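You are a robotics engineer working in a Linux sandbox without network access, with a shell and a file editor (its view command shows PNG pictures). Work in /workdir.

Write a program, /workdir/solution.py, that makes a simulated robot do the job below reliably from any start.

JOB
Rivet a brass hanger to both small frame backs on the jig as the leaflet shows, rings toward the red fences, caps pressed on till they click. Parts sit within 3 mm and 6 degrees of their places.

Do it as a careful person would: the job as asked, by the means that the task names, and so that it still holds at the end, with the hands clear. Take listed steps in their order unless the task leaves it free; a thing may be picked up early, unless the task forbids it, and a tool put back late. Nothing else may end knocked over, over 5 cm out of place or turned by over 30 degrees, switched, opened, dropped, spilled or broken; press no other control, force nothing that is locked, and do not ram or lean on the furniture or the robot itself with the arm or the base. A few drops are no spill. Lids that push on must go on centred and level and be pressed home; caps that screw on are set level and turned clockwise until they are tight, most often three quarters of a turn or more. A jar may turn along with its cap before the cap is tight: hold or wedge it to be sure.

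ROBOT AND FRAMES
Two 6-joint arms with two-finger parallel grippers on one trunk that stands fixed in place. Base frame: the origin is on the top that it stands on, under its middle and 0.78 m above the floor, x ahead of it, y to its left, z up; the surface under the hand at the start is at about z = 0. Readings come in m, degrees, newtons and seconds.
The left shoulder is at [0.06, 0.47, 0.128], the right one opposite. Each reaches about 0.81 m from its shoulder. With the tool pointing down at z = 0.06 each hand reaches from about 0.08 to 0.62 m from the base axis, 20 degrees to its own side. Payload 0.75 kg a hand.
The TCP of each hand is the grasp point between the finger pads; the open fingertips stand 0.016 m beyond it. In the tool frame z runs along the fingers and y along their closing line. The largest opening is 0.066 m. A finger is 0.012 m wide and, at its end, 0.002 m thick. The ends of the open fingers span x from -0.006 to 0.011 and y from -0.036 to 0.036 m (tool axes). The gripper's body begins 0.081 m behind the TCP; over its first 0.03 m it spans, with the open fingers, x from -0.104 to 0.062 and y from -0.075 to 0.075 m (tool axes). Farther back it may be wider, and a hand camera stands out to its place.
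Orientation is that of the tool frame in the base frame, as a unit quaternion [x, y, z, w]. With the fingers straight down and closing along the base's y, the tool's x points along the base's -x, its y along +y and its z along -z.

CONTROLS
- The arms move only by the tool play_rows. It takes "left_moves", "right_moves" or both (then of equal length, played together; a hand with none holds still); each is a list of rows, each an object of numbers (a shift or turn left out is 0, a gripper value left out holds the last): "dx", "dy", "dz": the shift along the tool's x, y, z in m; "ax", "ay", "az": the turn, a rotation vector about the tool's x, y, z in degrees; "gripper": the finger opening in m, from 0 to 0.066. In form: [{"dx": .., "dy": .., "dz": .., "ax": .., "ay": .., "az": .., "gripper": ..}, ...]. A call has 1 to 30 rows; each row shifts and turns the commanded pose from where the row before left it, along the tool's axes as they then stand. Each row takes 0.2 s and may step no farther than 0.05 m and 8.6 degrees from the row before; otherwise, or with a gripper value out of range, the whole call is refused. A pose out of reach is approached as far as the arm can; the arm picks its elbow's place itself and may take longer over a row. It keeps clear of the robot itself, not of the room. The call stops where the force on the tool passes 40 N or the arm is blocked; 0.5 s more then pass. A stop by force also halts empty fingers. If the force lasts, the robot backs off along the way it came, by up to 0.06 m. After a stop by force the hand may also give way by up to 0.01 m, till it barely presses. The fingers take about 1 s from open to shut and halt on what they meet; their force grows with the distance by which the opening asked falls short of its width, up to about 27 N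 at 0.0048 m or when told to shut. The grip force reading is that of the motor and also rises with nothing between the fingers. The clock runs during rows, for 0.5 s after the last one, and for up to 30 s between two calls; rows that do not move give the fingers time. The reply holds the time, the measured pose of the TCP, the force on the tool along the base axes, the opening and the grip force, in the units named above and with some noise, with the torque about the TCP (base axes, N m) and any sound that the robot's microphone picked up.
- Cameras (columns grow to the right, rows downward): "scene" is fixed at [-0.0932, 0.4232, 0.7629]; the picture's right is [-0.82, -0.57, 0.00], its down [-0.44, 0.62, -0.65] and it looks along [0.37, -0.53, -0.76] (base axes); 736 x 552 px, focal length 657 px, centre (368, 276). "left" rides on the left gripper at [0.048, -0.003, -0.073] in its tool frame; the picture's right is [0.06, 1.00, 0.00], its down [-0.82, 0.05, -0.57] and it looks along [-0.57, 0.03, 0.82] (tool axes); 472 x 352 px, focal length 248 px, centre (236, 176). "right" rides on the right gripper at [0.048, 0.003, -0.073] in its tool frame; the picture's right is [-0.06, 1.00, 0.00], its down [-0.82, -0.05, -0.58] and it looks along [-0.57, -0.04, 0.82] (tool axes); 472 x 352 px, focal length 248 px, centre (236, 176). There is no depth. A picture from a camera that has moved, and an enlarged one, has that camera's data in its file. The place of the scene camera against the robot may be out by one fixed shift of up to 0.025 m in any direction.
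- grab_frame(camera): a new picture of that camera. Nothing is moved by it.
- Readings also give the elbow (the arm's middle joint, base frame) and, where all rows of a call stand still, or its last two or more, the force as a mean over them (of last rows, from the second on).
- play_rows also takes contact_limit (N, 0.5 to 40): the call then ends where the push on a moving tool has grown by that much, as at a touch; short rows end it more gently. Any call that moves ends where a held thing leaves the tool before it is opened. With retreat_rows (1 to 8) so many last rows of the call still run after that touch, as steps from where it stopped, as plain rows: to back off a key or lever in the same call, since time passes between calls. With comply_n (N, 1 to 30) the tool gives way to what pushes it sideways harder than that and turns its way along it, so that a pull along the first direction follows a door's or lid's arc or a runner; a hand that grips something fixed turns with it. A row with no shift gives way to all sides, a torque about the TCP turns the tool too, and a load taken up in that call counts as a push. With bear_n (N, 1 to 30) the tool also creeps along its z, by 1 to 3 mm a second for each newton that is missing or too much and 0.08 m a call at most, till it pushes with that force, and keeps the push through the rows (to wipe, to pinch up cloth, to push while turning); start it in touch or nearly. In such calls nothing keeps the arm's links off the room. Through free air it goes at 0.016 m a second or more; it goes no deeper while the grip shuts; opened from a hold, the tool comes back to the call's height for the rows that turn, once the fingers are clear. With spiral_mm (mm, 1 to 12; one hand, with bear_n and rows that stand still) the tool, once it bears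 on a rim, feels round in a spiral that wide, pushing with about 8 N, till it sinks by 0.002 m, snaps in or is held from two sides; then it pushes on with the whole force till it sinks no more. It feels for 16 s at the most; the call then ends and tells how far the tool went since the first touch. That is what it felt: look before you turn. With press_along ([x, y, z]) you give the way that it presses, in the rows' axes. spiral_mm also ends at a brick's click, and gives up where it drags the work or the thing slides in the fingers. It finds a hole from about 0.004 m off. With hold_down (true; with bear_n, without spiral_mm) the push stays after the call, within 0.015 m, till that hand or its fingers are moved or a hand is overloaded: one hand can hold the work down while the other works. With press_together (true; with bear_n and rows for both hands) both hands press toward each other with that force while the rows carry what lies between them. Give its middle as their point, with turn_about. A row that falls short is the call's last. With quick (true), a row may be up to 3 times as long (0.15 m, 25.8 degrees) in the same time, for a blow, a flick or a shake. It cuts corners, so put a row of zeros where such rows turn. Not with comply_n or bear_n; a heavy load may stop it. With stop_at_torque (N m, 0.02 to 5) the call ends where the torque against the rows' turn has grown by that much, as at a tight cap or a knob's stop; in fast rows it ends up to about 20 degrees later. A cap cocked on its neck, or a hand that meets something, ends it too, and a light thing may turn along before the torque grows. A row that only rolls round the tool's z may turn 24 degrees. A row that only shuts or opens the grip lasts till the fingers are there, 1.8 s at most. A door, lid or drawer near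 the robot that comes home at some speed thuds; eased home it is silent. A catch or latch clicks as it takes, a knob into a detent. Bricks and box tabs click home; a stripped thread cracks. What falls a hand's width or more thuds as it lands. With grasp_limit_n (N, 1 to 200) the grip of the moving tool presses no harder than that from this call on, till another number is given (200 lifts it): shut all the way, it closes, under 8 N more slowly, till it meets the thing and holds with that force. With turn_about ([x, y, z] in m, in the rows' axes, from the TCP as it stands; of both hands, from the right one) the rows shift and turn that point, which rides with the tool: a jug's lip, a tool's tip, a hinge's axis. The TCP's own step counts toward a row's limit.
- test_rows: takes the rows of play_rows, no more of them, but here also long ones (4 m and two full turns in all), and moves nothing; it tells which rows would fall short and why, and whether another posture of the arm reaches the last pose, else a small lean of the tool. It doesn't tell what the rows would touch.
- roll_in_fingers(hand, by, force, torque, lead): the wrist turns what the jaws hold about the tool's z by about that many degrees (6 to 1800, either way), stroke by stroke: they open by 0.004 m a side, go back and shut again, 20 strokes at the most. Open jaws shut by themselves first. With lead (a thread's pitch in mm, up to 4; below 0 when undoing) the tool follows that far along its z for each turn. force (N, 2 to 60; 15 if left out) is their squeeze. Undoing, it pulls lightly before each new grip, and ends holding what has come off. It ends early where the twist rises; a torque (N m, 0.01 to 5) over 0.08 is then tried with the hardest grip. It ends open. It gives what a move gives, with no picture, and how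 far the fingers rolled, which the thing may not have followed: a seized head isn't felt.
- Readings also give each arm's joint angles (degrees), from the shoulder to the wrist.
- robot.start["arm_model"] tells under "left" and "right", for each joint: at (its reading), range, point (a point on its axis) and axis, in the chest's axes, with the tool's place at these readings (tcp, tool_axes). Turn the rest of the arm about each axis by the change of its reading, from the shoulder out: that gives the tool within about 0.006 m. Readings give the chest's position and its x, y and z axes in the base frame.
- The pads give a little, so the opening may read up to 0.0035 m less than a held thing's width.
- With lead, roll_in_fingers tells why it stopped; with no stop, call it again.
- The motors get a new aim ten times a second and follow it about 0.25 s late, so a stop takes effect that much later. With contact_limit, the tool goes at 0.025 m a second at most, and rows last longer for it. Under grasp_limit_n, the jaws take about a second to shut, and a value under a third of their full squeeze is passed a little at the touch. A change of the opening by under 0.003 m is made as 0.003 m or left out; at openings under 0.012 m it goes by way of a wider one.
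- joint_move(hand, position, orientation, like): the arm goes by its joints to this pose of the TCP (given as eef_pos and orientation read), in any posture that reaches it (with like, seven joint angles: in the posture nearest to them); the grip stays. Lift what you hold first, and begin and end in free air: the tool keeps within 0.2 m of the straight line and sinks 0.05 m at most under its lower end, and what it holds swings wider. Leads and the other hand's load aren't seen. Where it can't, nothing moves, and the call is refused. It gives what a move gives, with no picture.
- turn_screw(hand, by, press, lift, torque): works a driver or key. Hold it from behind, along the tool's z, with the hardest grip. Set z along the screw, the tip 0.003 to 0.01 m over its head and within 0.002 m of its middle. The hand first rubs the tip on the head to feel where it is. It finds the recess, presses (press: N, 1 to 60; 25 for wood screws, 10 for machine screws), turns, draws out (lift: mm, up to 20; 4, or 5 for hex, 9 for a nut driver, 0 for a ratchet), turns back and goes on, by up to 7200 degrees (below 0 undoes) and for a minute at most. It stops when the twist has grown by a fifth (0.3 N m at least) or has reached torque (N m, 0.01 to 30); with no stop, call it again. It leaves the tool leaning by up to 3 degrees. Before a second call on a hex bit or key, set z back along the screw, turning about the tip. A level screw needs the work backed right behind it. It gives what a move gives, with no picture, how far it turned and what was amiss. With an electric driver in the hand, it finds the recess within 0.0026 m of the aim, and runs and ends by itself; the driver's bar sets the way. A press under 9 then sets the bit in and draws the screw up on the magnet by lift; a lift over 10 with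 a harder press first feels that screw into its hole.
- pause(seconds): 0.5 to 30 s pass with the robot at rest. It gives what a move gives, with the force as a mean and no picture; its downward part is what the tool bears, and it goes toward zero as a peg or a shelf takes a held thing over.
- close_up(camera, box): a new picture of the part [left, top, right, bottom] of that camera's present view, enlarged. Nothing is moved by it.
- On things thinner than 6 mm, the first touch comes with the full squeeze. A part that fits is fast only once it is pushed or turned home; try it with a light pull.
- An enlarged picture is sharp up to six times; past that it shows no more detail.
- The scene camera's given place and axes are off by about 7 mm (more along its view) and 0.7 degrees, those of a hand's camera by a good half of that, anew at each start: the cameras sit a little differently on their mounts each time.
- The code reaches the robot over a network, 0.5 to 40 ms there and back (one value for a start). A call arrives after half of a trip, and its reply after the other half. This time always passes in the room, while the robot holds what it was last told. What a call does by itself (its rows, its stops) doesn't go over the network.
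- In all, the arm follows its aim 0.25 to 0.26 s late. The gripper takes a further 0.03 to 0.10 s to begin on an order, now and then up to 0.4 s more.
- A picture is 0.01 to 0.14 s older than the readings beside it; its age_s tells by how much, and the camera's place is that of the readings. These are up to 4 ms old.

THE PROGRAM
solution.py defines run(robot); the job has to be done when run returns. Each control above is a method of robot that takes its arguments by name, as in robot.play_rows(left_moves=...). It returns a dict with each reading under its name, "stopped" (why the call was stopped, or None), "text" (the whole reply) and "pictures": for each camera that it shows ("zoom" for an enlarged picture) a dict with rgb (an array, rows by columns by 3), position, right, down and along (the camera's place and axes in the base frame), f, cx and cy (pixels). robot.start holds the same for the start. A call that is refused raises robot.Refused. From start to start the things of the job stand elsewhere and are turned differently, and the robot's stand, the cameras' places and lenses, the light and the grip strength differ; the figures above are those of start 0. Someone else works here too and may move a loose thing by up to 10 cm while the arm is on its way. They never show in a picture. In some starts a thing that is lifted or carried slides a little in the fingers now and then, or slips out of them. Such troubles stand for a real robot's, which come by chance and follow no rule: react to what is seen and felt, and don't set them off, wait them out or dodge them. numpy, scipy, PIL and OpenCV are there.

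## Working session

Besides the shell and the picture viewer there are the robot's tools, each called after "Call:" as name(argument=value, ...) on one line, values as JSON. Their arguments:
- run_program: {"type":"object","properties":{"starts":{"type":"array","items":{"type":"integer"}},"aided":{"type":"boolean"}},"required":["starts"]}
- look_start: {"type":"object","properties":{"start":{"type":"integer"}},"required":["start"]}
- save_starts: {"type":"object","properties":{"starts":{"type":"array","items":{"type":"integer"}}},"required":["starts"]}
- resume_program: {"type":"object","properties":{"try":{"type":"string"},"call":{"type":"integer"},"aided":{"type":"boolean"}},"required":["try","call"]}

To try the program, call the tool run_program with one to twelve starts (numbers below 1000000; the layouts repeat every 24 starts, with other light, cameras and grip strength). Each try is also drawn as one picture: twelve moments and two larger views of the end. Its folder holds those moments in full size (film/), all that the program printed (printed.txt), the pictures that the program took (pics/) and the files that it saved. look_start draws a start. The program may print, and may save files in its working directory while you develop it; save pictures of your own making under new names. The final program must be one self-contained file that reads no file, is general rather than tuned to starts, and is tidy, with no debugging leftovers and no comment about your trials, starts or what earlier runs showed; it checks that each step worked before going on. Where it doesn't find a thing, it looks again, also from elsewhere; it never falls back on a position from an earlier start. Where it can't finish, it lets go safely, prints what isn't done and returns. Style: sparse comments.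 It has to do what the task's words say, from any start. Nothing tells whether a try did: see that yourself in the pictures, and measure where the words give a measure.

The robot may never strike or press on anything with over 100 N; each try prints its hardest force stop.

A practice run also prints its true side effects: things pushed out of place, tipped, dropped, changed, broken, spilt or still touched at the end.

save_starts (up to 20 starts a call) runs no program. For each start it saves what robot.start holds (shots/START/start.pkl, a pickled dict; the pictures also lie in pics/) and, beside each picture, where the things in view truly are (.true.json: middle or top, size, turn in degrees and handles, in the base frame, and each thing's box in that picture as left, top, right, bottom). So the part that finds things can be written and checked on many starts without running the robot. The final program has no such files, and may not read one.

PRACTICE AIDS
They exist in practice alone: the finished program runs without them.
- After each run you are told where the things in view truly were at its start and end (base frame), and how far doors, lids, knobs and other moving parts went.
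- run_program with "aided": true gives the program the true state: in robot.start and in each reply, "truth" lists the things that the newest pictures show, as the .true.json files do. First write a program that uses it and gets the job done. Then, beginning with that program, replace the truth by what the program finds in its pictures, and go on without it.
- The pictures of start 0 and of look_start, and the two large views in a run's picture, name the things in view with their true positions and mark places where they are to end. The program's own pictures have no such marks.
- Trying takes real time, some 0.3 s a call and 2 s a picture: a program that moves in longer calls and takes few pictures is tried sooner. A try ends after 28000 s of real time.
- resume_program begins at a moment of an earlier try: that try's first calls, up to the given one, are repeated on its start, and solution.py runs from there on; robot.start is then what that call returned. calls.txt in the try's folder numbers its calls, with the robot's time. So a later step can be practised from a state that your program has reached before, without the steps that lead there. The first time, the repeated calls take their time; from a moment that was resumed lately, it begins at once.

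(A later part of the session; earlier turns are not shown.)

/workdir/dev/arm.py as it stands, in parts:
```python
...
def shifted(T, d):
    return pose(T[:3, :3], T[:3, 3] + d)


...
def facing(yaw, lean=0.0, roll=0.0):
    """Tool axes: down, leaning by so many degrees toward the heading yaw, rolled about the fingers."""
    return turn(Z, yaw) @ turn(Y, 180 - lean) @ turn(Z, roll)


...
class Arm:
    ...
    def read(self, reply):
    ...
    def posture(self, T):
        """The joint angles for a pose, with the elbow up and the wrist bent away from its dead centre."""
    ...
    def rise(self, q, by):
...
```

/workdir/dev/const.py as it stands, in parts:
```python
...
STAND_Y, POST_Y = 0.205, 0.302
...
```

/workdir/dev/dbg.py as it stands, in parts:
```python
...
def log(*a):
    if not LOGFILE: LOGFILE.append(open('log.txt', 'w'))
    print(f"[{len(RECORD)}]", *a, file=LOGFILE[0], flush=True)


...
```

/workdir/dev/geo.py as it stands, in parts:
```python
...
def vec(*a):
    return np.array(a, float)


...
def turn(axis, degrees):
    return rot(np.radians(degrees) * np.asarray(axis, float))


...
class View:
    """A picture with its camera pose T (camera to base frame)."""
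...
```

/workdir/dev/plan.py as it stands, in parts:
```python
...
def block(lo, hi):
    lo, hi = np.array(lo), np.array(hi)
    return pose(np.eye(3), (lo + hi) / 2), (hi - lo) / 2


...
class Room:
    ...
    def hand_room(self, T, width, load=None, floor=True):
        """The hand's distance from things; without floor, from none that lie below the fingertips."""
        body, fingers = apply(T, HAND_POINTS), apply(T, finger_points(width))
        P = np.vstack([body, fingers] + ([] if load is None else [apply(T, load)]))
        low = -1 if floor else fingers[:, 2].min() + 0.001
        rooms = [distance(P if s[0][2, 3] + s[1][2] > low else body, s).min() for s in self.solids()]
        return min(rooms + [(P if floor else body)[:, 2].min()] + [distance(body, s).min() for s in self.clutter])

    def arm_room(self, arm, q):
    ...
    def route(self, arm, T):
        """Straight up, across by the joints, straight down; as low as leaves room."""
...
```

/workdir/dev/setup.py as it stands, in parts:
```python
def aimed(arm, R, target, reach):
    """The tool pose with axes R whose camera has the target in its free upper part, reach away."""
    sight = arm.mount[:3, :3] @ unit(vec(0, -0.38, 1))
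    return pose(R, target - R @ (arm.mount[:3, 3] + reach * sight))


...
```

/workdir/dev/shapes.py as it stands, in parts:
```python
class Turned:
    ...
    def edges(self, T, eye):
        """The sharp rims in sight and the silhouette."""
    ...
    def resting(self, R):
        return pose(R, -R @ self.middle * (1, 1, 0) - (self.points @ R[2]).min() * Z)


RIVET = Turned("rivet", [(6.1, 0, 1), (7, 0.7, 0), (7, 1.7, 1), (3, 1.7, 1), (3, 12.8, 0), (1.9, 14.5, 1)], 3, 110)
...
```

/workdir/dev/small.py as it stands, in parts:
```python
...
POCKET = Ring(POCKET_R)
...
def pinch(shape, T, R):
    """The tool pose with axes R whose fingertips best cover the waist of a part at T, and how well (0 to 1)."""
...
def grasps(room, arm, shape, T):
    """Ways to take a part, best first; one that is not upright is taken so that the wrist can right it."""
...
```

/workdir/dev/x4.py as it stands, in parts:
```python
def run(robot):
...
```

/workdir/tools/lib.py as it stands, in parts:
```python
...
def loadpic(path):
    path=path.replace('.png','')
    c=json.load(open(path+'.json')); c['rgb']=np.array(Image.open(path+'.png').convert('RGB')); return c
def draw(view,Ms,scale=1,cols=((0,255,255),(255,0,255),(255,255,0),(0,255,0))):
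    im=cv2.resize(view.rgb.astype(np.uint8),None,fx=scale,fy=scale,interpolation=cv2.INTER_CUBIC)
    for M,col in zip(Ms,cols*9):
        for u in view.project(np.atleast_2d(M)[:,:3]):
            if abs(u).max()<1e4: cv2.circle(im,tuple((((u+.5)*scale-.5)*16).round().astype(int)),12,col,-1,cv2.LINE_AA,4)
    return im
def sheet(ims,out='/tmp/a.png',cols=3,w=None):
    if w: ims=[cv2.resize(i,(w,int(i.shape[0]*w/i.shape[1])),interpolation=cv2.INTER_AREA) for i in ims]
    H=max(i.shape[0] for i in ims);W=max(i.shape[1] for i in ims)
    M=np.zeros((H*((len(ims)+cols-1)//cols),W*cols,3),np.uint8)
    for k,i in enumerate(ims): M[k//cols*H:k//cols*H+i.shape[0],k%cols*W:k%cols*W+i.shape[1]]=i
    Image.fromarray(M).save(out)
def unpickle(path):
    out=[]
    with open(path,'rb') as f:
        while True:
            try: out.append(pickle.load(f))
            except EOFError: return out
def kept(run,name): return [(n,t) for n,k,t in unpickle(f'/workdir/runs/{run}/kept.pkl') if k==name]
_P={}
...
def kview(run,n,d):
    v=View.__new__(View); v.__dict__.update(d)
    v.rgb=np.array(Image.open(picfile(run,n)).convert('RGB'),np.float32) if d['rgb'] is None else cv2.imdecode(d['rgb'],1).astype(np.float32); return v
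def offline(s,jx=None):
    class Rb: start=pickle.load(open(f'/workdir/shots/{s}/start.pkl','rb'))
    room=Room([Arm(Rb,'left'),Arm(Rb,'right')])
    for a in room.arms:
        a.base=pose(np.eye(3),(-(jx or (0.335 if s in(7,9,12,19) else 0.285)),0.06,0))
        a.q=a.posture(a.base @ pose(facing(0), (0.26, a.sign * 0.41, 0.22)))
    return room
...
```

Call:
run_program(starts=[0,2,9,11,21,23], aided=true)

```text
start 0: the program ran to its end; ended at 145 s after 55 calls; force stops 0; side effects: none; picture: runs/016_start0/film.png
truly, at the start (base frame, m): press rivet middle [0.117, 0.177, 0.005], turned 89.0 degrees; small frame back middle [0.285, 0.145, 0.05], turned -90.0 degrees; brass hanger middle [0.284, 0.242, 0.027], turned -90.0 degrees; press rivet middle [0.184, -0.428, 0.005], turned 1.0 degrees; small frame back middle [0.285, -0.265, 0.05], turned 90.0 degrees; brass hanger middle [0.283, -0.362, 0.027], turned -90.0 degrees; rivet cap middle [0.355, 0.085, 0.017], turned -70.0 degrees; rivet cap middle [0.384, -0.259, 0.017], turned 86.0 degrees; riveting jig middle [0.285, -0.06, 0.035], turned -90.0 degrees; riveting board middle [0.285, -0.06, 0.024], turned -90.0 degrees; riveting leaflet middle [0.54, -0.16, 0.133], turned -90.0 degrees; mortar crumb middle [0.437, 0.209, -0.004], turned -90.0 degrees; rubber stamp middle [0.21, 0.34, 0.039], turned -75.0 degrees; tile shard middle [0.391, 0.403, -0.004], turned -90.0 degrees; mortar lump middle [0.445, 0.409, -0.002], turned -90.0 degrees; tile shard middle [0.512, 0.117, -0.004], turned -90.0 degrees
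truly, at the end (base frame, m): press rivet middle [0.12, 0.176, 0.005], turned 95.0 degrees; small frame back middle [0.285, 0.145, 0.05], turned -90.0 degrees; brass hanger middle [0.284, 0.242, 0.027], turned -90.0 degrees; press rivet middle [0.184, -0.428, 0.005], turned 1.0 degrees; small frame back middle [0.285, -0.265, 0.05], turned 90.0 degrees; brass hanger middle [0.283, -0.362, 0.027], turned -90.0 degrees; rivet cap middle [0.384, -0.259, 0.017], turned 86.0 degrees; riveting board middle [0.285, -0.06, 0.024], turned -90.0 degrees; riveting jig middle [0.285, -0.06, 0.035], turned -90.0 degrees; wooden caddy middle [0.48, -0.523, 0.033], turned -66.0 degrees; picture hanger middle [0.519, -0.46, 0.017], turned -90.0 degrees; mortar crumb middle [0.437, 0.209, -0.004], turned -90.0 degrees; picture hanger middle [0.525, -0.48, 0.01], turned -138.0 degrees; wood offcut middle [0.501, -0.564, 0.014], turned -78.0 degrees; tile shard middle [0.391, 0.403, -0.004], turned -90.0 degrees; pencil stub middle [0.537, -0.582, 0.01], turned 119.0 degrees

start 2: the program ran to its end; ended at 211 s after 91 calls; force stops 0; side effects: none; picture: runs/016_start2/film.png
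truly, at the start (base frame, m): press rivet middle [0.309, 0.083, 0.019], turned 169.0 degrees; small frame back middle [0.285, 0.145, 0.05], turned -90.0 degrees; brass hanger middle [0.284, 0.242, 0.027], turned -90.0 degrees; press rivet middle [0.173, -0.232, 0.019], turned -21.0 degrees; small frame back middle [0.285, -0.265, 0.05], turned 90.0 degrees; brass hanger middle [0.283, -0.362, 0.027], turned -90.0 degrees; rivet cap middle [0.4, 0.096, 0.017], turned 156.0 degrees; riveting jig middle [0.285, -0.06, 0.035], turned -90.0 degrees; mortar crumb middle [0.437, 0.209, -0.004], turned -90.0 degrees; riveting board middle [0.285, -0.06, 0.024], turned -90.0 degrees; rubber stamp middle [0.21, 0.34, 0.039], turned -75.0 degrees; tile shard middle [0.512, 0.117, -0.004], turned -90.0 degrees; riveting leaflet middle [0.54, -0.16, 0.133], turned -90.0 degrees; tile shard middle [0.391, 0.403, -0.004], turned -90.0 degrees; mortar lump middle [0.445, 0.409, -0.002], turned -90.0 degrees; mortar lump middle [0.397, 0.474, 0.004], turned -90.0 degrees
truly, at the end (base frame, m): small frame back middle [0.285, 0.145, 0.05], turned -90.0 degrees; brass hanger middle [0.284, 0.242, 0.027], turned -90.0 degrees; press rivet middle [0.324, -0.124, 0.053], turned 35.0 degrees; small frame back middle [0.285, -0.265, 0.05], turned 90.0 degrees; brass hanger middle [0.283, -0.362, 0.027], turned -90.0 degrees; rivet cap middle [0.4, 0.096, 0.017], turned 156.0 degrees; rivet cap middle [0.393, -0.232, 0.017], turned -161.0 degrees; rubber stamp middle [0.21, 0.34, 0.039], turned -75.0 degrees; ink pad middle [0.24, 0.49, 0.008], turned -90.0 degrees; tile shard middle [0.391, 0.403, -0.004], turned -90.0 degrees; mortar lump middle [0.397, 0.474, 0.004], turned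 -90.0 degrees; mortar lump middle [0.445, 0.409, -0.002], turned -90.0 degrees; wooden caddy middle [0.48, -0.523, 0.033], turned -66.0 degrees; picture hanger middle [0.519, -0.46, 0.017], turned -90.0 degrees; picture hanger middle [0.525, -0.48, 0.01], turned -138.0 degrees; mortar lump middle [0.538, 0.439, 0.011], turned -90.0 degrees

start 9: the program ran to its end; ended at 201 s after 82 calls; force stops 0; side effects: rv rivet1 is still touched; picture: runs/016_start9/film.png
truly, at the start (base frame, m): press rivet middle [0.372, 0.306, 0.005], turned 63.0 degrees; small frame back middle [0.335, 0.145, 0.05], turned -90.0 degrees; brass hanger middle [0.334, 0.242, 0.027], turned -90.0 degrees; press rivet middle [0.283, -0.432, 0.007], turned 12.0 degrees; small frame back middle [0.335, -0.265, 0.05], turned 90.0 degrees; brass hanger middle [0.333, -0.362, 0.027], turned -90.0 degrees; rivet cap middle [0.456, 0.198, 0.017], turned -79.0 degrees; rivet cap middle [0.467, -0.282, 0.017], turned -5.0 degrees; riveting jig middle [0.335, -0.06, 0.035], turned -90.0 degrees; riveting board middle [0.335, -0.06, 0.024], turned -90.0 degrees; riveting leaflet middle [0.59, -0.16, 0.133], turned -90.0 degrees; rubber stamp middle [0.26, 0.34, 0.039], turned -75.0 degrees; tile shard middle [0.562, 0.117, -0.004], turned -90.0 degrees; mortar crumb middle [0.487, 0.209, -0.004], turned -90.0 degrees; tile shard middle [0.441, 0.403, -0.004], turned -90.0 degrees; ink pad middle [0.29, 0.49, 0.008], turned -90.0 degrees
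truly, at the end (base frame, m): press rivet middle [0.374, 0.304, 0.031], turned 59.0 degrees; small frame back middle [0.335, 0.145, 0.05], turned -90.0 degrees; brass hanger middle [0.334, 0.242, 0.027], turned -90.0 degrees; press rivet middle [0.375, -0.125, 0.053], turned 42.0 degrees; small frame back middle [0.335, -0.265, 0.05], turned 90.0 degrees; brass hanger middle [0.333, -0.362, 0.027], turned -90.0 degrees; rivet cap middle [0.456, 0.198, 0.017], turned -79.0 degrees; rivet cap middle [0.467, -0.282, 0.017], turned -5.0 degrees; rubber stamp middle [0.26, 0.34, 0.039], turned -75.0 degrees; tile shard middle [0.562, 0.117, -0.004], turned -90.0 degrees; wooden caddy middle [0.53, -0.523, 0.033], turned -66.0 degrees; riveting jig middle [0.335, -0.06, 0.035], turned -90.0 degrees; picture hanger middle [0.569, -0.46, 0.017], turned -90.0 degrees; riveting board middle [0.335, -0.06, 0.024], turned -90.0 degrees; riveting leaflet middle [0.59, -0.16, 0.133], turned -90.0 degrees

start 11: the program ran to its end; ended at 176 s after 68 calls; force stops 0; side effects: none; picture: runs/016_start11/film.png
truly, at the start (base frame, m): press rivet middle [0.154, 0.317, 0.005], turned 0.0 degrees; small frame back middle [0.285, 0.145, 0.05], turned -90.0 degrees; brass hanger middle [0.284, 0.242, 0.027], turned -90.0 degrees; press rivet middle [0.186, -0.269, 0.019], turned 96.0 degrees; small frame back middle [0.285, -0.265, 0.05], turned 90.0 degrees; brass hanger middle [0.284, -0.362, 0.027], turned -90.0 degrees; rivet cap middle [0.44, 0.263, -0.002], turned 116.0 degrees; rivet cap middle [0.351, -0.204, 0.017], turned -102.0 degrees; riveting jig middle [0.285, -0.06, 0.035], turned -90.0 degrees; riveting board middle [0.285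, -0.06, 0.024], turned -90.0 degrees; riveting leaflet middle [0.54, -0.16, 0.133], turned -90.0 degrees; rubber stamp middle [0.21, 0.34, 0.039], turned -75.0 degrees; tile shard middle [0.512, 0.118, -0.004], turned -90.0 degrees; mortar crumb middle [0.437, 0.209, -0.004], turned -90.0 degrees; tile shard middle [0.391, 0.403, -0.004], turned -90.0 degrees; ink pad middle [0.24, 0.49, 0.008], turned -90.0 degrees
truly, at the end (base frame, m): press rivet middle [0.154, 0.317, 0.005], turned 0.0 degrees; small frame back middle [0.285, 0.145, 0.05], turned -90.0 degrees; press rivet middle [0.325, -0.124, 0.053], turned 21.0 degrees; small frame back middle [0.285, -0.265, 0.05], turned 91.0 degrees; brass hanger middle [0.284, -0.362, 0.027], turned -90.0 degrees; rivet cap middle [0.351, -0.204, 0.017], turned -102.0 degrees; rubber stamp middle [0.21, 0.34, 0.039], turned -75.0 degrees; ink pad middle [0.24, 0.49, 0.008], turned -90.0 degrees; wooden caddy middle [0.48, -0.523, 0.033], turned -65.0 degrees; mortar lump middle [0.445, 0.409, -0.002], turned -90.0 degrees; picture hanger middle [0.519, -0.459, 0.017], turned -90.0 degrees; picture hanger middle [0.525, -0.48, 0.01], turned -138.0 degrees; mortar crumb middle [0.475, 0.502, -0.005], turned -90.0 degrees; riveting leaflet middle [0.54, -0.16, 0.133], turned -90.0 degrees; riveting board middle [0.285, -0.06, 0.024], turned -90.0 degrees; riveting jig middle [0.285, -0.06, 0.035], turned -90.0 degrees

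start 21: the program ran to its end; ended at 212 s after 94 calls; force stops 0; side effects: none; picture: runs/016_start21/film.png
truly, at the start (base frame, m): press rivet middle [0.336, 0.205, 0.019], turned -137.0 degrees; small frame back middle [0.285, 0.145, 0.05], turned -90.0 degrees; brass hanger middle [0.284, 0.242, 0.027], turned -90.0 degrees; press rivet middle [0.22, -0.386, 0.019], turned 61.0 degrees; small frame back middle [0.285, -0.265, 0.05], turned 90.0 degrees; brass hanger middle [0.283, -0.362, 0.027], turned -90.0 degrees; rivet cap middle [0.415, 0.175, 0.017], turned -70.0 degrees; rivet cap middle [0.402, -0.222, 0.017], turned -102.0 degrees; riveting jig middle [0.285, -0.06, 0.035], turned -90.0 degrees; riveting board middle [0.285, -0.06, 0.024], turned -90.0 degrees; riveting leaflet middle [0.54, -0.16, 0.133], turned -90.0 degrees; rubber stamp middle [0.21, 0.34, 0.039], turned -75.0 degrees; mortar crumb middle [0.437, 0.209, -0.004], turned -90.0 degrees; tile shard middle [0.391, 0.403, -0.004], turned -90.0 degrees; tile shard middle [0.512, 0.117, -0.004], turned -90.0 degrees; ink pad middle [0.24, 0.49, 0.008], turned -90.0 degrees
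truly, at the end (base frame, m): press rivet middle [0.325, 0.005, 0.053], turned -104.0 degrees; small frame back middle [0.285, 0.146, 0.05], turned -90.0 degrees; brass hanger middle [0.284, 0.242, 0.027], turned -90.0 degrees; press rivet middle [0.325, -0.125, 0.053], turned 88.0 degrees; small frame back middle [0.285, -0.265, 0.05], turned 90.0 degrees; brass hanger middle [0.283, -0.362, 0.027], turned -90.0 degrees; rivet cap middle [0.415, 0.175, 0.017], turned -70.0 degrees; rivet cap middle [0.402, -0.222, 0.017], turned -102.0 degrees; tile shard middle [0.391, 0.403, -0.004], turned -90.0 degrees; mortar crumb middle [0.401, 0.315, -0.005], turned -90.0 degrees; wooden caddy middle [0.48, -0.523, 0.033], turned -66.0 degrees; picture hanger ring middle [0.506, -0.457, 0.02], turned to 26.2 degrees (shut 0.0, open 100.0); picture hanger middle [0.519, -0.46, 0.017], turned -90.0 degrees; mortar crumb middle [0.437, 0.209, -0.004], turned -90.0 degrees; riveting leaflet middle [0.54, -0.16, 0.133], turned -90.0 degrees; riveting jig middle [0.285, -0.06, 0.035], turned -90.0 degrees
truly, parts that move: picture hanger ring turns from 0 (shut) to 100 (open) degrees: 26.2 at the start, 26.2 to 26.2 on the way, 26.2 at the end

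start 23: the program ran to its end; ended at 256 s after 115 calls; force stops 0; side effects: none; picture: runs/016_start23/film.png
truly, at the start (base frame, m): press rivet middle [0.151, 0.158, 0.019], turned -140.0 degrees; small frame back middle [0.285, 0.145, 0.05], turned -90.0 degrees; brass hanger middle [0.284, 0.242, 0.027], turned -90.0 degrees; press rivet middle [0.124, -0.213, 0.005], turned -89.0 degrees; small frame back middle [0.285, -0.265, 0.05], turned 90.0 degrees; brass hanger middle [0.283, -0.362, 0.027], turned -90.0 degrees; rivet cap middle [0.424, 0.17, 0.017], turned 50.0 degrees; rivet cap middle [0.409, -0.298, 0.017], turned 176.0 degrees; riveting jig middle [0.285, -0.06, 0.035], turned -90.0 degrees; riveting board middle [0.285, -0.06, 0.024], turned -90.0 degrees; riveting leaflet middle [0.54, -0.16, 0.133], turned -90.0 degrees; mortar crumb middle [0.437, 0.209, -0.004], turned -90.0 degrees; tile shard middle [0.391, 0.403, -0.004], turned -90.0 degrees; mortar lump middle [0.445, 0.409, -0.002], turned -90.0 degrees; tile shard middle [0.512, 0.117, -0.004], turned -90.0 degrees; mortar lump middle [0.397, 0.474, 0.004], turned -90.0 degrees
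truly, at the end (base frame, m): press rivet middle [0.325, 0.005, 0.053], turned 161.0 degrees; small frame back middle [0.285, 0.145, 0.05], turned -90.0 degrees; brass hanger middle [0.284, 0.242, 0.027], turned -90.0 degrees; press rivet middle [0.325, -0.124, 0.053], turned -160.0 degrees; small frame back middle [0.285, -0.265, 0.05], turned 90.0 degrees; brass hanger middle [0.283, -0.362, 0.027], turned -90.0 degrees; rivet cap middle [0.424, 0.17, 0.017], turned 50.0 degrees; rivet cap middle [0.409, -0.298, 0.017], turned 176.0 degrees; tile shard middle [0.391, 0.403, -0.004], turned -90.0 degrees; wooden caddy middle [0.48, -0.523, 0.033], turned -66.0 degrees; picture hanger middle [0.519, -0.46, 0.017], turned -90.0 degrees; mortar crumb middle [0.437, 0.209, -0.004], turned -90.0 degrees; riveting leaflet middle [0.54, -0.16, 0.133], turned -90.0 degrees; riveting jig middle [0.285, -0.06, 0.035], turned -90.0 degrees; riveting board middle [0.285, -0.06, 0.024], turned -90.0 degrees; picture hanger middle [0.623, -0.418, 0.002], turned -147.0 degrees
```

```bash
cd /workdir; cat > tools/lg.sh <<'E'
#!/bin/bash
r=$1; shift
for s in "$@"; do echo "== $s"; grep -v "sight \|resync\|offsets\|skip\|^  File\|^    \|^Traceback\|^$" /workdir/runs/${r}_start$s/log.txt | cut -c1-200; done
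E
chmod +x tools/lg.sh; tools/lg.sh 016 0 2 9 11 21 23
```

```text
== 0
[46] plan 0.13883638381958008
[49] pick left rivet 112 -177 -40 seen 0.38 [ 0.95 -0.31 -0.12]
[51] poise 1 [-0.3  -0.44  0.26] elbow 128
[53] at 0.4 [-0.18  0.11 -0.19] hand [-0.3   0.24  0.65]
[55] Traceback (most recent call last):
<run_path>.Trouble: the left arm was stopped: stopped in row 3 (left hand): the held thing left the tool; the commanded pose is now the measured one
[55] Traceback (most recent call last):
<run_path>.Trouble: no clear way for the right hand
== 2
[45] plan 0.7788505554199219
[47] pick left rivet 0 270 -30 seen 0.88 [-0.05 -0.34  0.57]
[49] poise 1 [-0.33 -0.03 -0.05] elbow 57
[51] at 0.84 [-0.14  0.08  0.08] hand [-1.69 -0.33  0.25]
[54] in hand 0.22 width 0.0048 [ 0.09 -0.13 -0.15] [0.68 0.08 0.39]
[57] target 0.77 [0.25 0.08 0.97]
[58] in hand 0.15 width 0.0048 [-0.17  0.09  0.19] [-0.27  0.15 -0.16]
[61] poise 1 [-0.09  0.3  -0.32] elbow 59
[62] down [ 0.04 -0.92 -0.91] [-7.66  9.08  1.44]
[65] after 0.72 [-0.24 -0.28 -2.85] 0.2
[68] plan 1.007349967956543
[70] pick right rivet 0 0 10 seen 0.69 [ 0.73  0.21 -0.04]
[72] poise 1 [ 0.15  0.64 -0.78] elbow 137
[74] at 0.45 [-0.66  0.02  0.4 ] hand [0.81 0.12 0.47]
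[77] in hand 0.55 width 0.0048 [-1.    0.02  0.68] [ 0.71 -0.08 -0.12]
[79] target 0.83 [-0.75 -0.73  3.09]
[80] in hand 0.63 width 0.0048 [ 0.51  0.08 -1.22] [ 0.01 -0.78  0.02]
[86] poise 4 [0.24 0.46 0.82] elbow 99
[87] down [ 0.02  0.17 -3.08] [-3.83 -5.39 -0.48]
[90] after 0.65 [ 0.17  0.39 -4.79] 0.7
== 9
[51] plan 0.07532072067260742
[54] pick left rivet 110 88 -15 seen 0.38 [ 0.3  -0.23 -0.09]
[55] poise 0 [-0.66 -0.43  0.16] elbow 122
[57] at 0.55 [0.17 0.06 0.3 ] hand [0.63 0.34 0.55]
[60] in hand 0.59 width 0.0048 [ 0.11 -0.09  1.2 ] [-0.01  0.19 -0.2 ]
[60] Traceback (most recent call last):
<run_path>.Trouble: no way to turn the rivet over
[62] plan 1.6952319145202637
[64] pick right rivet 0 15 0 seen 0.73 [ 0.45 -0.22  0.49]
[65] poise 0 [ 0.13  0.27 -0.18] elbow 142
[67] at 0.56 [-0.29  0.01  0.44] hand [0.4  0.01 0.08]
[70] in hand 0.37 width 0.0048 [0.06 0.2  0.26] [-0.52  0.08 -0.  ]
[72] target 0.85 [-0.66 -0.41  2.3 ]
[73] in hand 0.39 width 0.0048 [ 0.16 -0.02 -0.36] [-0.41  0.19 -0.04]
[77] poise 2 [-0.14 -0.07  0.3 ] elbow 82
[78] down [ 0.16 -0.5  -2.23] [-5.72 -6.44 -0.08]
[81] after 0.61 [ 0.23  0.07 -4.21] 0.7
== 11
[45] plan 0.09160995483398438
[45] Traceback (most recent call last):
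<run_path>.Trouble: no clear way for the left hand
[47] plan 0.9717833995819092
[50] pick right rivet 0 180 -40 seen 0.74 [ 0.    0.08 -0.39]
[51] poise 0 [-0.1  -0.02 -0.32] elbow 150
[53] at 0.74 [0.11 0.23 0.22] hand [0.47 0.   0.12]
[56] in hand 0.49 width 0.0048 [-0.36  0.05  0.66] [0.09 0.11 0.07]
[59] target 0.7 [0.21 0.15 0.49]
[60] in hand 0.62 width 0.0048 [ 0.24 -0.06 -0.41] [0.25 0.05 0.2 ]
[63] poise 1 [-0.08 -0.07  0.65] elbow 64
[64] down [ 0.19  0.1  -2.33] [-3.71 -8.81  0.01]
[67] after 0.79 [ 0.13  0.17 -2.46] 0.4
== 21
[46] plan 0.8292114734649658
[49] pick left rivet 0 270 30 seen 0.49 [-0.23 -0.09  0.31]
[51] poise 1 [ 0.41 -0.1  -0.47] elbow 125
[53] at 0.57 [0.26 0.39 0.6 ] hand [-0.01  0.2  -0.22]
[56] in hand 0.63 width 0.0049 [-0.15 -0.15 -0.22] [-0.28 -1.06  0.11]
[59] target 0.86 [-0.7   0.68  1.75]
[60] in hand 0.56 width 0.0049 [-0.06  0.04  0.15] [ 0.96  0.63 -0.44]
[63] poise 1 [0.4  0.25 0.35] elbow 93
[64] down [-0.05  0.09 -1.3 ] [-3.74  7.22  0.52]
[67] after 0.57 [ 0.81 -0.42 -3.81] 0.9
[70] plan 1.5990586280822754
[72] pick right rivet 0 30 0 seen 0.76 [-0.    0.08 -0.04]
[75] poise 2 [ 0.39  0.27 -0.3 ] elbow 152
[77] at 0.7 [ 0.19 -0.02  0.09] hand [-0.54 -0.66 -0.92]
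[80] in hand 0.42 width 0.0048 [-0.02  0.15  0.08] [-0.46 -0.1   0.  ]
[82] target 0.86 [-0.25 -0.38  2.03]
[83] in hand 0.47 width 0.0048 [ 0.1  -0.06 -0.1 ] [0.18 0.04 0.01]
[89] poise 4 [-0.   -0.62 -0.57] elbow 93
[90] down [ 0.23  0.25 -1.37] [-3.02 -4.39  0.59]
[93] after 0.58 [ 0.57 -0.62 -3.49] 1.5
== 23
[45] plan 1.6980695724487305
[47] pick left rivet 0 285 0 seen 0.72 [ 0.19 -0.17  0.36]
[49] poise 1 [0.43 0.65 0.27] elbow 122
[51] at 0.69 [-0.15 -0.17 -0.04] hand [ 0.41  0.6  -0.06]
[54] in hand 0.53 width 0.005 [ 0.46 -0.15 -1.5 ] [ 0.16 -0.24  0.05]
[56] target 0.83 [0.43 0.58 2.27]
[57] in hand 0.5 width 0.0047 [-0.27  0.02  0.49] [-0.11  0.37  0.  ]
[59] poise 0 [-0.35 -0.05  0.66] elbow 58
[60] down [ 0.91  0.5  -1.24] [-5.78  9.96 -0.07]
[65] poise 4 [0.7  0.03 0.12] elbow 58
[66] down [-0.72  0.1  -2.68] [-5.47  9.98 -1.07]
[69] after 0.59 [-0.87  0.14 -3.54] 0.6
[73] plan 0.11736702919006348
[76] pick right rivet 112 -174 -40 seen 0.42 [ 0.16 -0.11 -0.21]
[79] poise 2 [-0.07 -0.79  0.1 ] elbow 141
[81] at 0.47 [ 0.21 -0.22 -0.16] hand [-0.16 -0.45  1.01]
[84] in hand 0.49 width 0.005 [ 0.31 -0.05  0.27] [ 0.32  0.12 -0.92]
[87] poise 0 [-0.37  0.15 -0.04] elbow 129
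[88] aright 22 [-0.02 -0.06  0.05] [-0.61 -0.88 -0.57]
[91] rest 0.43438223 0.4659870141060859
[91] plan 2.073503255844116
[94] pick right rivet 0 60 0 seen 0.53 [ 0.3  -1.16  0.16]
[95] poise 0 [-0.21 -0.7  -0.2 ] elbow 103
[97] at 0.6 [ 0.07 -0.25  0.29] hand [ 0.27  0.75 -0.07]
[100] in hand 0.67 width 0.005 [ 0.52  0.18 -1.01] [-0.   -0.03  0.02]
[102] target 0.85 [-0.47 -0.14  2.22]
[103] in hand 0.59 width 0.005 [-0.21  0.12  0.41] [-0.53 -0.31 -0.01]
[110] poise 5 [-0.15 -0.34  0.77] elbow 93
[111] down [ 0.4   0.11 -2.98] [-3.12 -4.66  0.19]
[114] after 0.64 [ 0.5   0.19 -3.65] 0.6
```

```bash
cd /workdir; cat > tools/watch.py <<'E'
import os; os.environ['MODS']=os.environ.get('MODS','geo const arm vis plan shapes small')
exec(open('/workdir/tools/lib.py').read())
S={getattr(v,'name',None):v for v in list(globals().values()) if hasattr(v,'edges') and not isinstance(v,type)}; S['pocket']=POCKET
ims=[]
for a in sys.argv[1:]:
    run,*rng=a.split(':'); lo,hi=(map(int,rng) if rng else (0,9999))
    for n,k,t in unpickle(f'/workdir/runs/{run}/kept.pkl'):
        if k=='watch' and lo<=n<=hi:
            d,(name,T,sc)=t; v=kview(run,n,d)
            im=draw(v,[S[name].edges(T,v.T[:3,3])] if name in S else [],1)
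            cv2.putText(im,f'{run[4:]} {n} {sc:.2f}',(5,20),0,.7,(255,255,255),2); ims.append(im)
sheet(ims[:20],cols=4,w=440)
E
python3 tools/watch.py 016_start0 016_start23:73:92 016_start9:50:61
cat > /tmp/t10.py <<'E'
import os; os.environ['MODS']='geo const arm vis plan setup shapes small'
exec(open('/workdir/tools/lib.py').read())
def mk(st):
    room=offline(st)
    for s in (-1, 1):
        room.loose[s] = block((-0.09, s * STAND_Y - 0.05, 0.04), (0.09, s * STAND_Y + 0.05, 0.051))
        room.loose["h", s] = block((-0.026, s * POST_Y - 0.016, 0.012), (0.026, s * POST_Y + 0.016, 0.03))
    return room
if __name__=='__main__':
    room=mk(11); arm=room.arms[0]
    T=shifted(RIVET.resting(turn(Z,80)@turn(Y,110)),(-.131,.377,0))
    for c,yaw,lean in grasps(room,arm,RIVET,T)[:6]:
        G=shifted(pinch(RIVET,T,facing(yaw,lean))[0],.022*Z); q=arm.posture(G)
        print(c,yaw,lean,np.degrees(q),room.hand_room(G,.017),room.arm_room(arm,q),room.route(arm,G) is not None,[round(room.room(arm,p),3) for p in arm.rise(q,.2)])
    room=mk(0); arm=room.arms[1]; P=vec(-.101,-.368,.005)
    G=aimed(arm, facing(40), P, 0.2); print(arm.posture(G), G[:3,3])
E
python3 /tmp/t10.py
```

```text
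4.478341518590945 80.0 -15 [ 40.93 -29.46 158.01  18.34  45.06 108.59] 0.0225 0.0056883476892700124 True [np.float64(0.006), np.float64(0.006), np.float64(0.006), np.float64(0.006), np.float64(0.006), np.float64(0.006), np.float64(0.006), np.float64(0.006), np.float64(0.006), np.float64(0.006), np.float64(0.006)]
4.7079095230231855 80.0 -10 [ 46.52 -27.72 156.12  11.22  46.13 119.07] 0.022000000000000002 0.012990660241138027 True [np.float64(0.013), np.float64(0.013), np.float64(0.013), np.float64(0.013), np.float64(0.013), np.float64(0.013), np.float64(0.013), np.float64(0.013), np.float64(0.013), np.float64(0.013), np.float64(0.013)]
5.044557790042424 80.0 -5 [ 51.62 -25.51 153.99   5.06  48.26 128.31] 0.0225 0.01728733095479229 True [np.float64(0.017), np.float64(0.017), np.float64(0.017), np.float64(0.017), np.float64(0.017), np.float64(0.017), np.float64(0.017), np.float64(0.017), np.float64(0.017), np.float64(0.017), np.float64(0.017)]
[ 0.32 -0.76  2.54 -0.    1.37 -0.38] [-0.1  -0.37  0.13]
```

View /tmp/a.png

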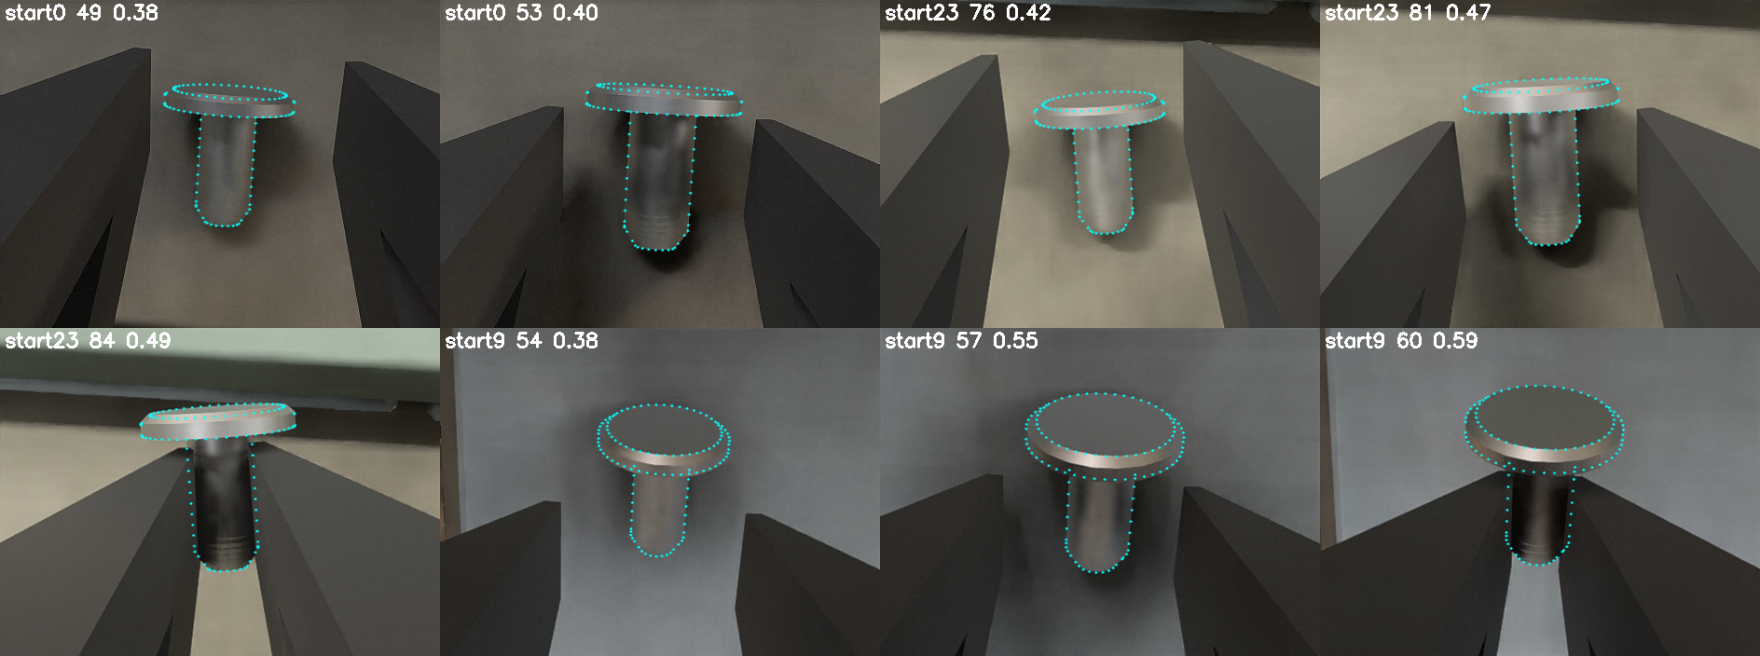

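```bash
cd /workdir; python3 - <<'E'
exec(open('/workdir/tools/lib.py').read())
R=unpickle('runs/016_start0/record.pkl')
for n in (54,55): print(R[n][0],R[n][2]['left_gripper_width'],R[n][2]['left_grip_force'],R[n][2]['stopped'])
print(R[0]['arm_model']['left']['range'])
im=np.array(Image.open('shots/0/pics/000_scene.png').convert('RGB'))
c=loadpic('shots/0/pics/000_scene.png'); v=View(c)
a=np.linspace(0,6.28,60)
Ms=[np.column_stack([.06+r*np.cos(a),-.47+r*np.sin(a),0*a+z]) for r,z in((.1,0),(.06,.06),(.06,.13))]
im=draw(v,Ms,3)[200:760,1450:2208]; sheet([im],cols=1)
E
```

```text
play_rows 0.0129 15.7 None
play_rows 0.0 0.1 stopped in row 3 (left hand): the held thing left the tool; the commanded pose is now the measured one
[[-175.0, 175.0], [-104.0, 70.0], [0.0, 0.0], [2.0, 178.0], [-175.0, 175.0], [-105.0, 126.0], [-175.0, 175.0]]
```

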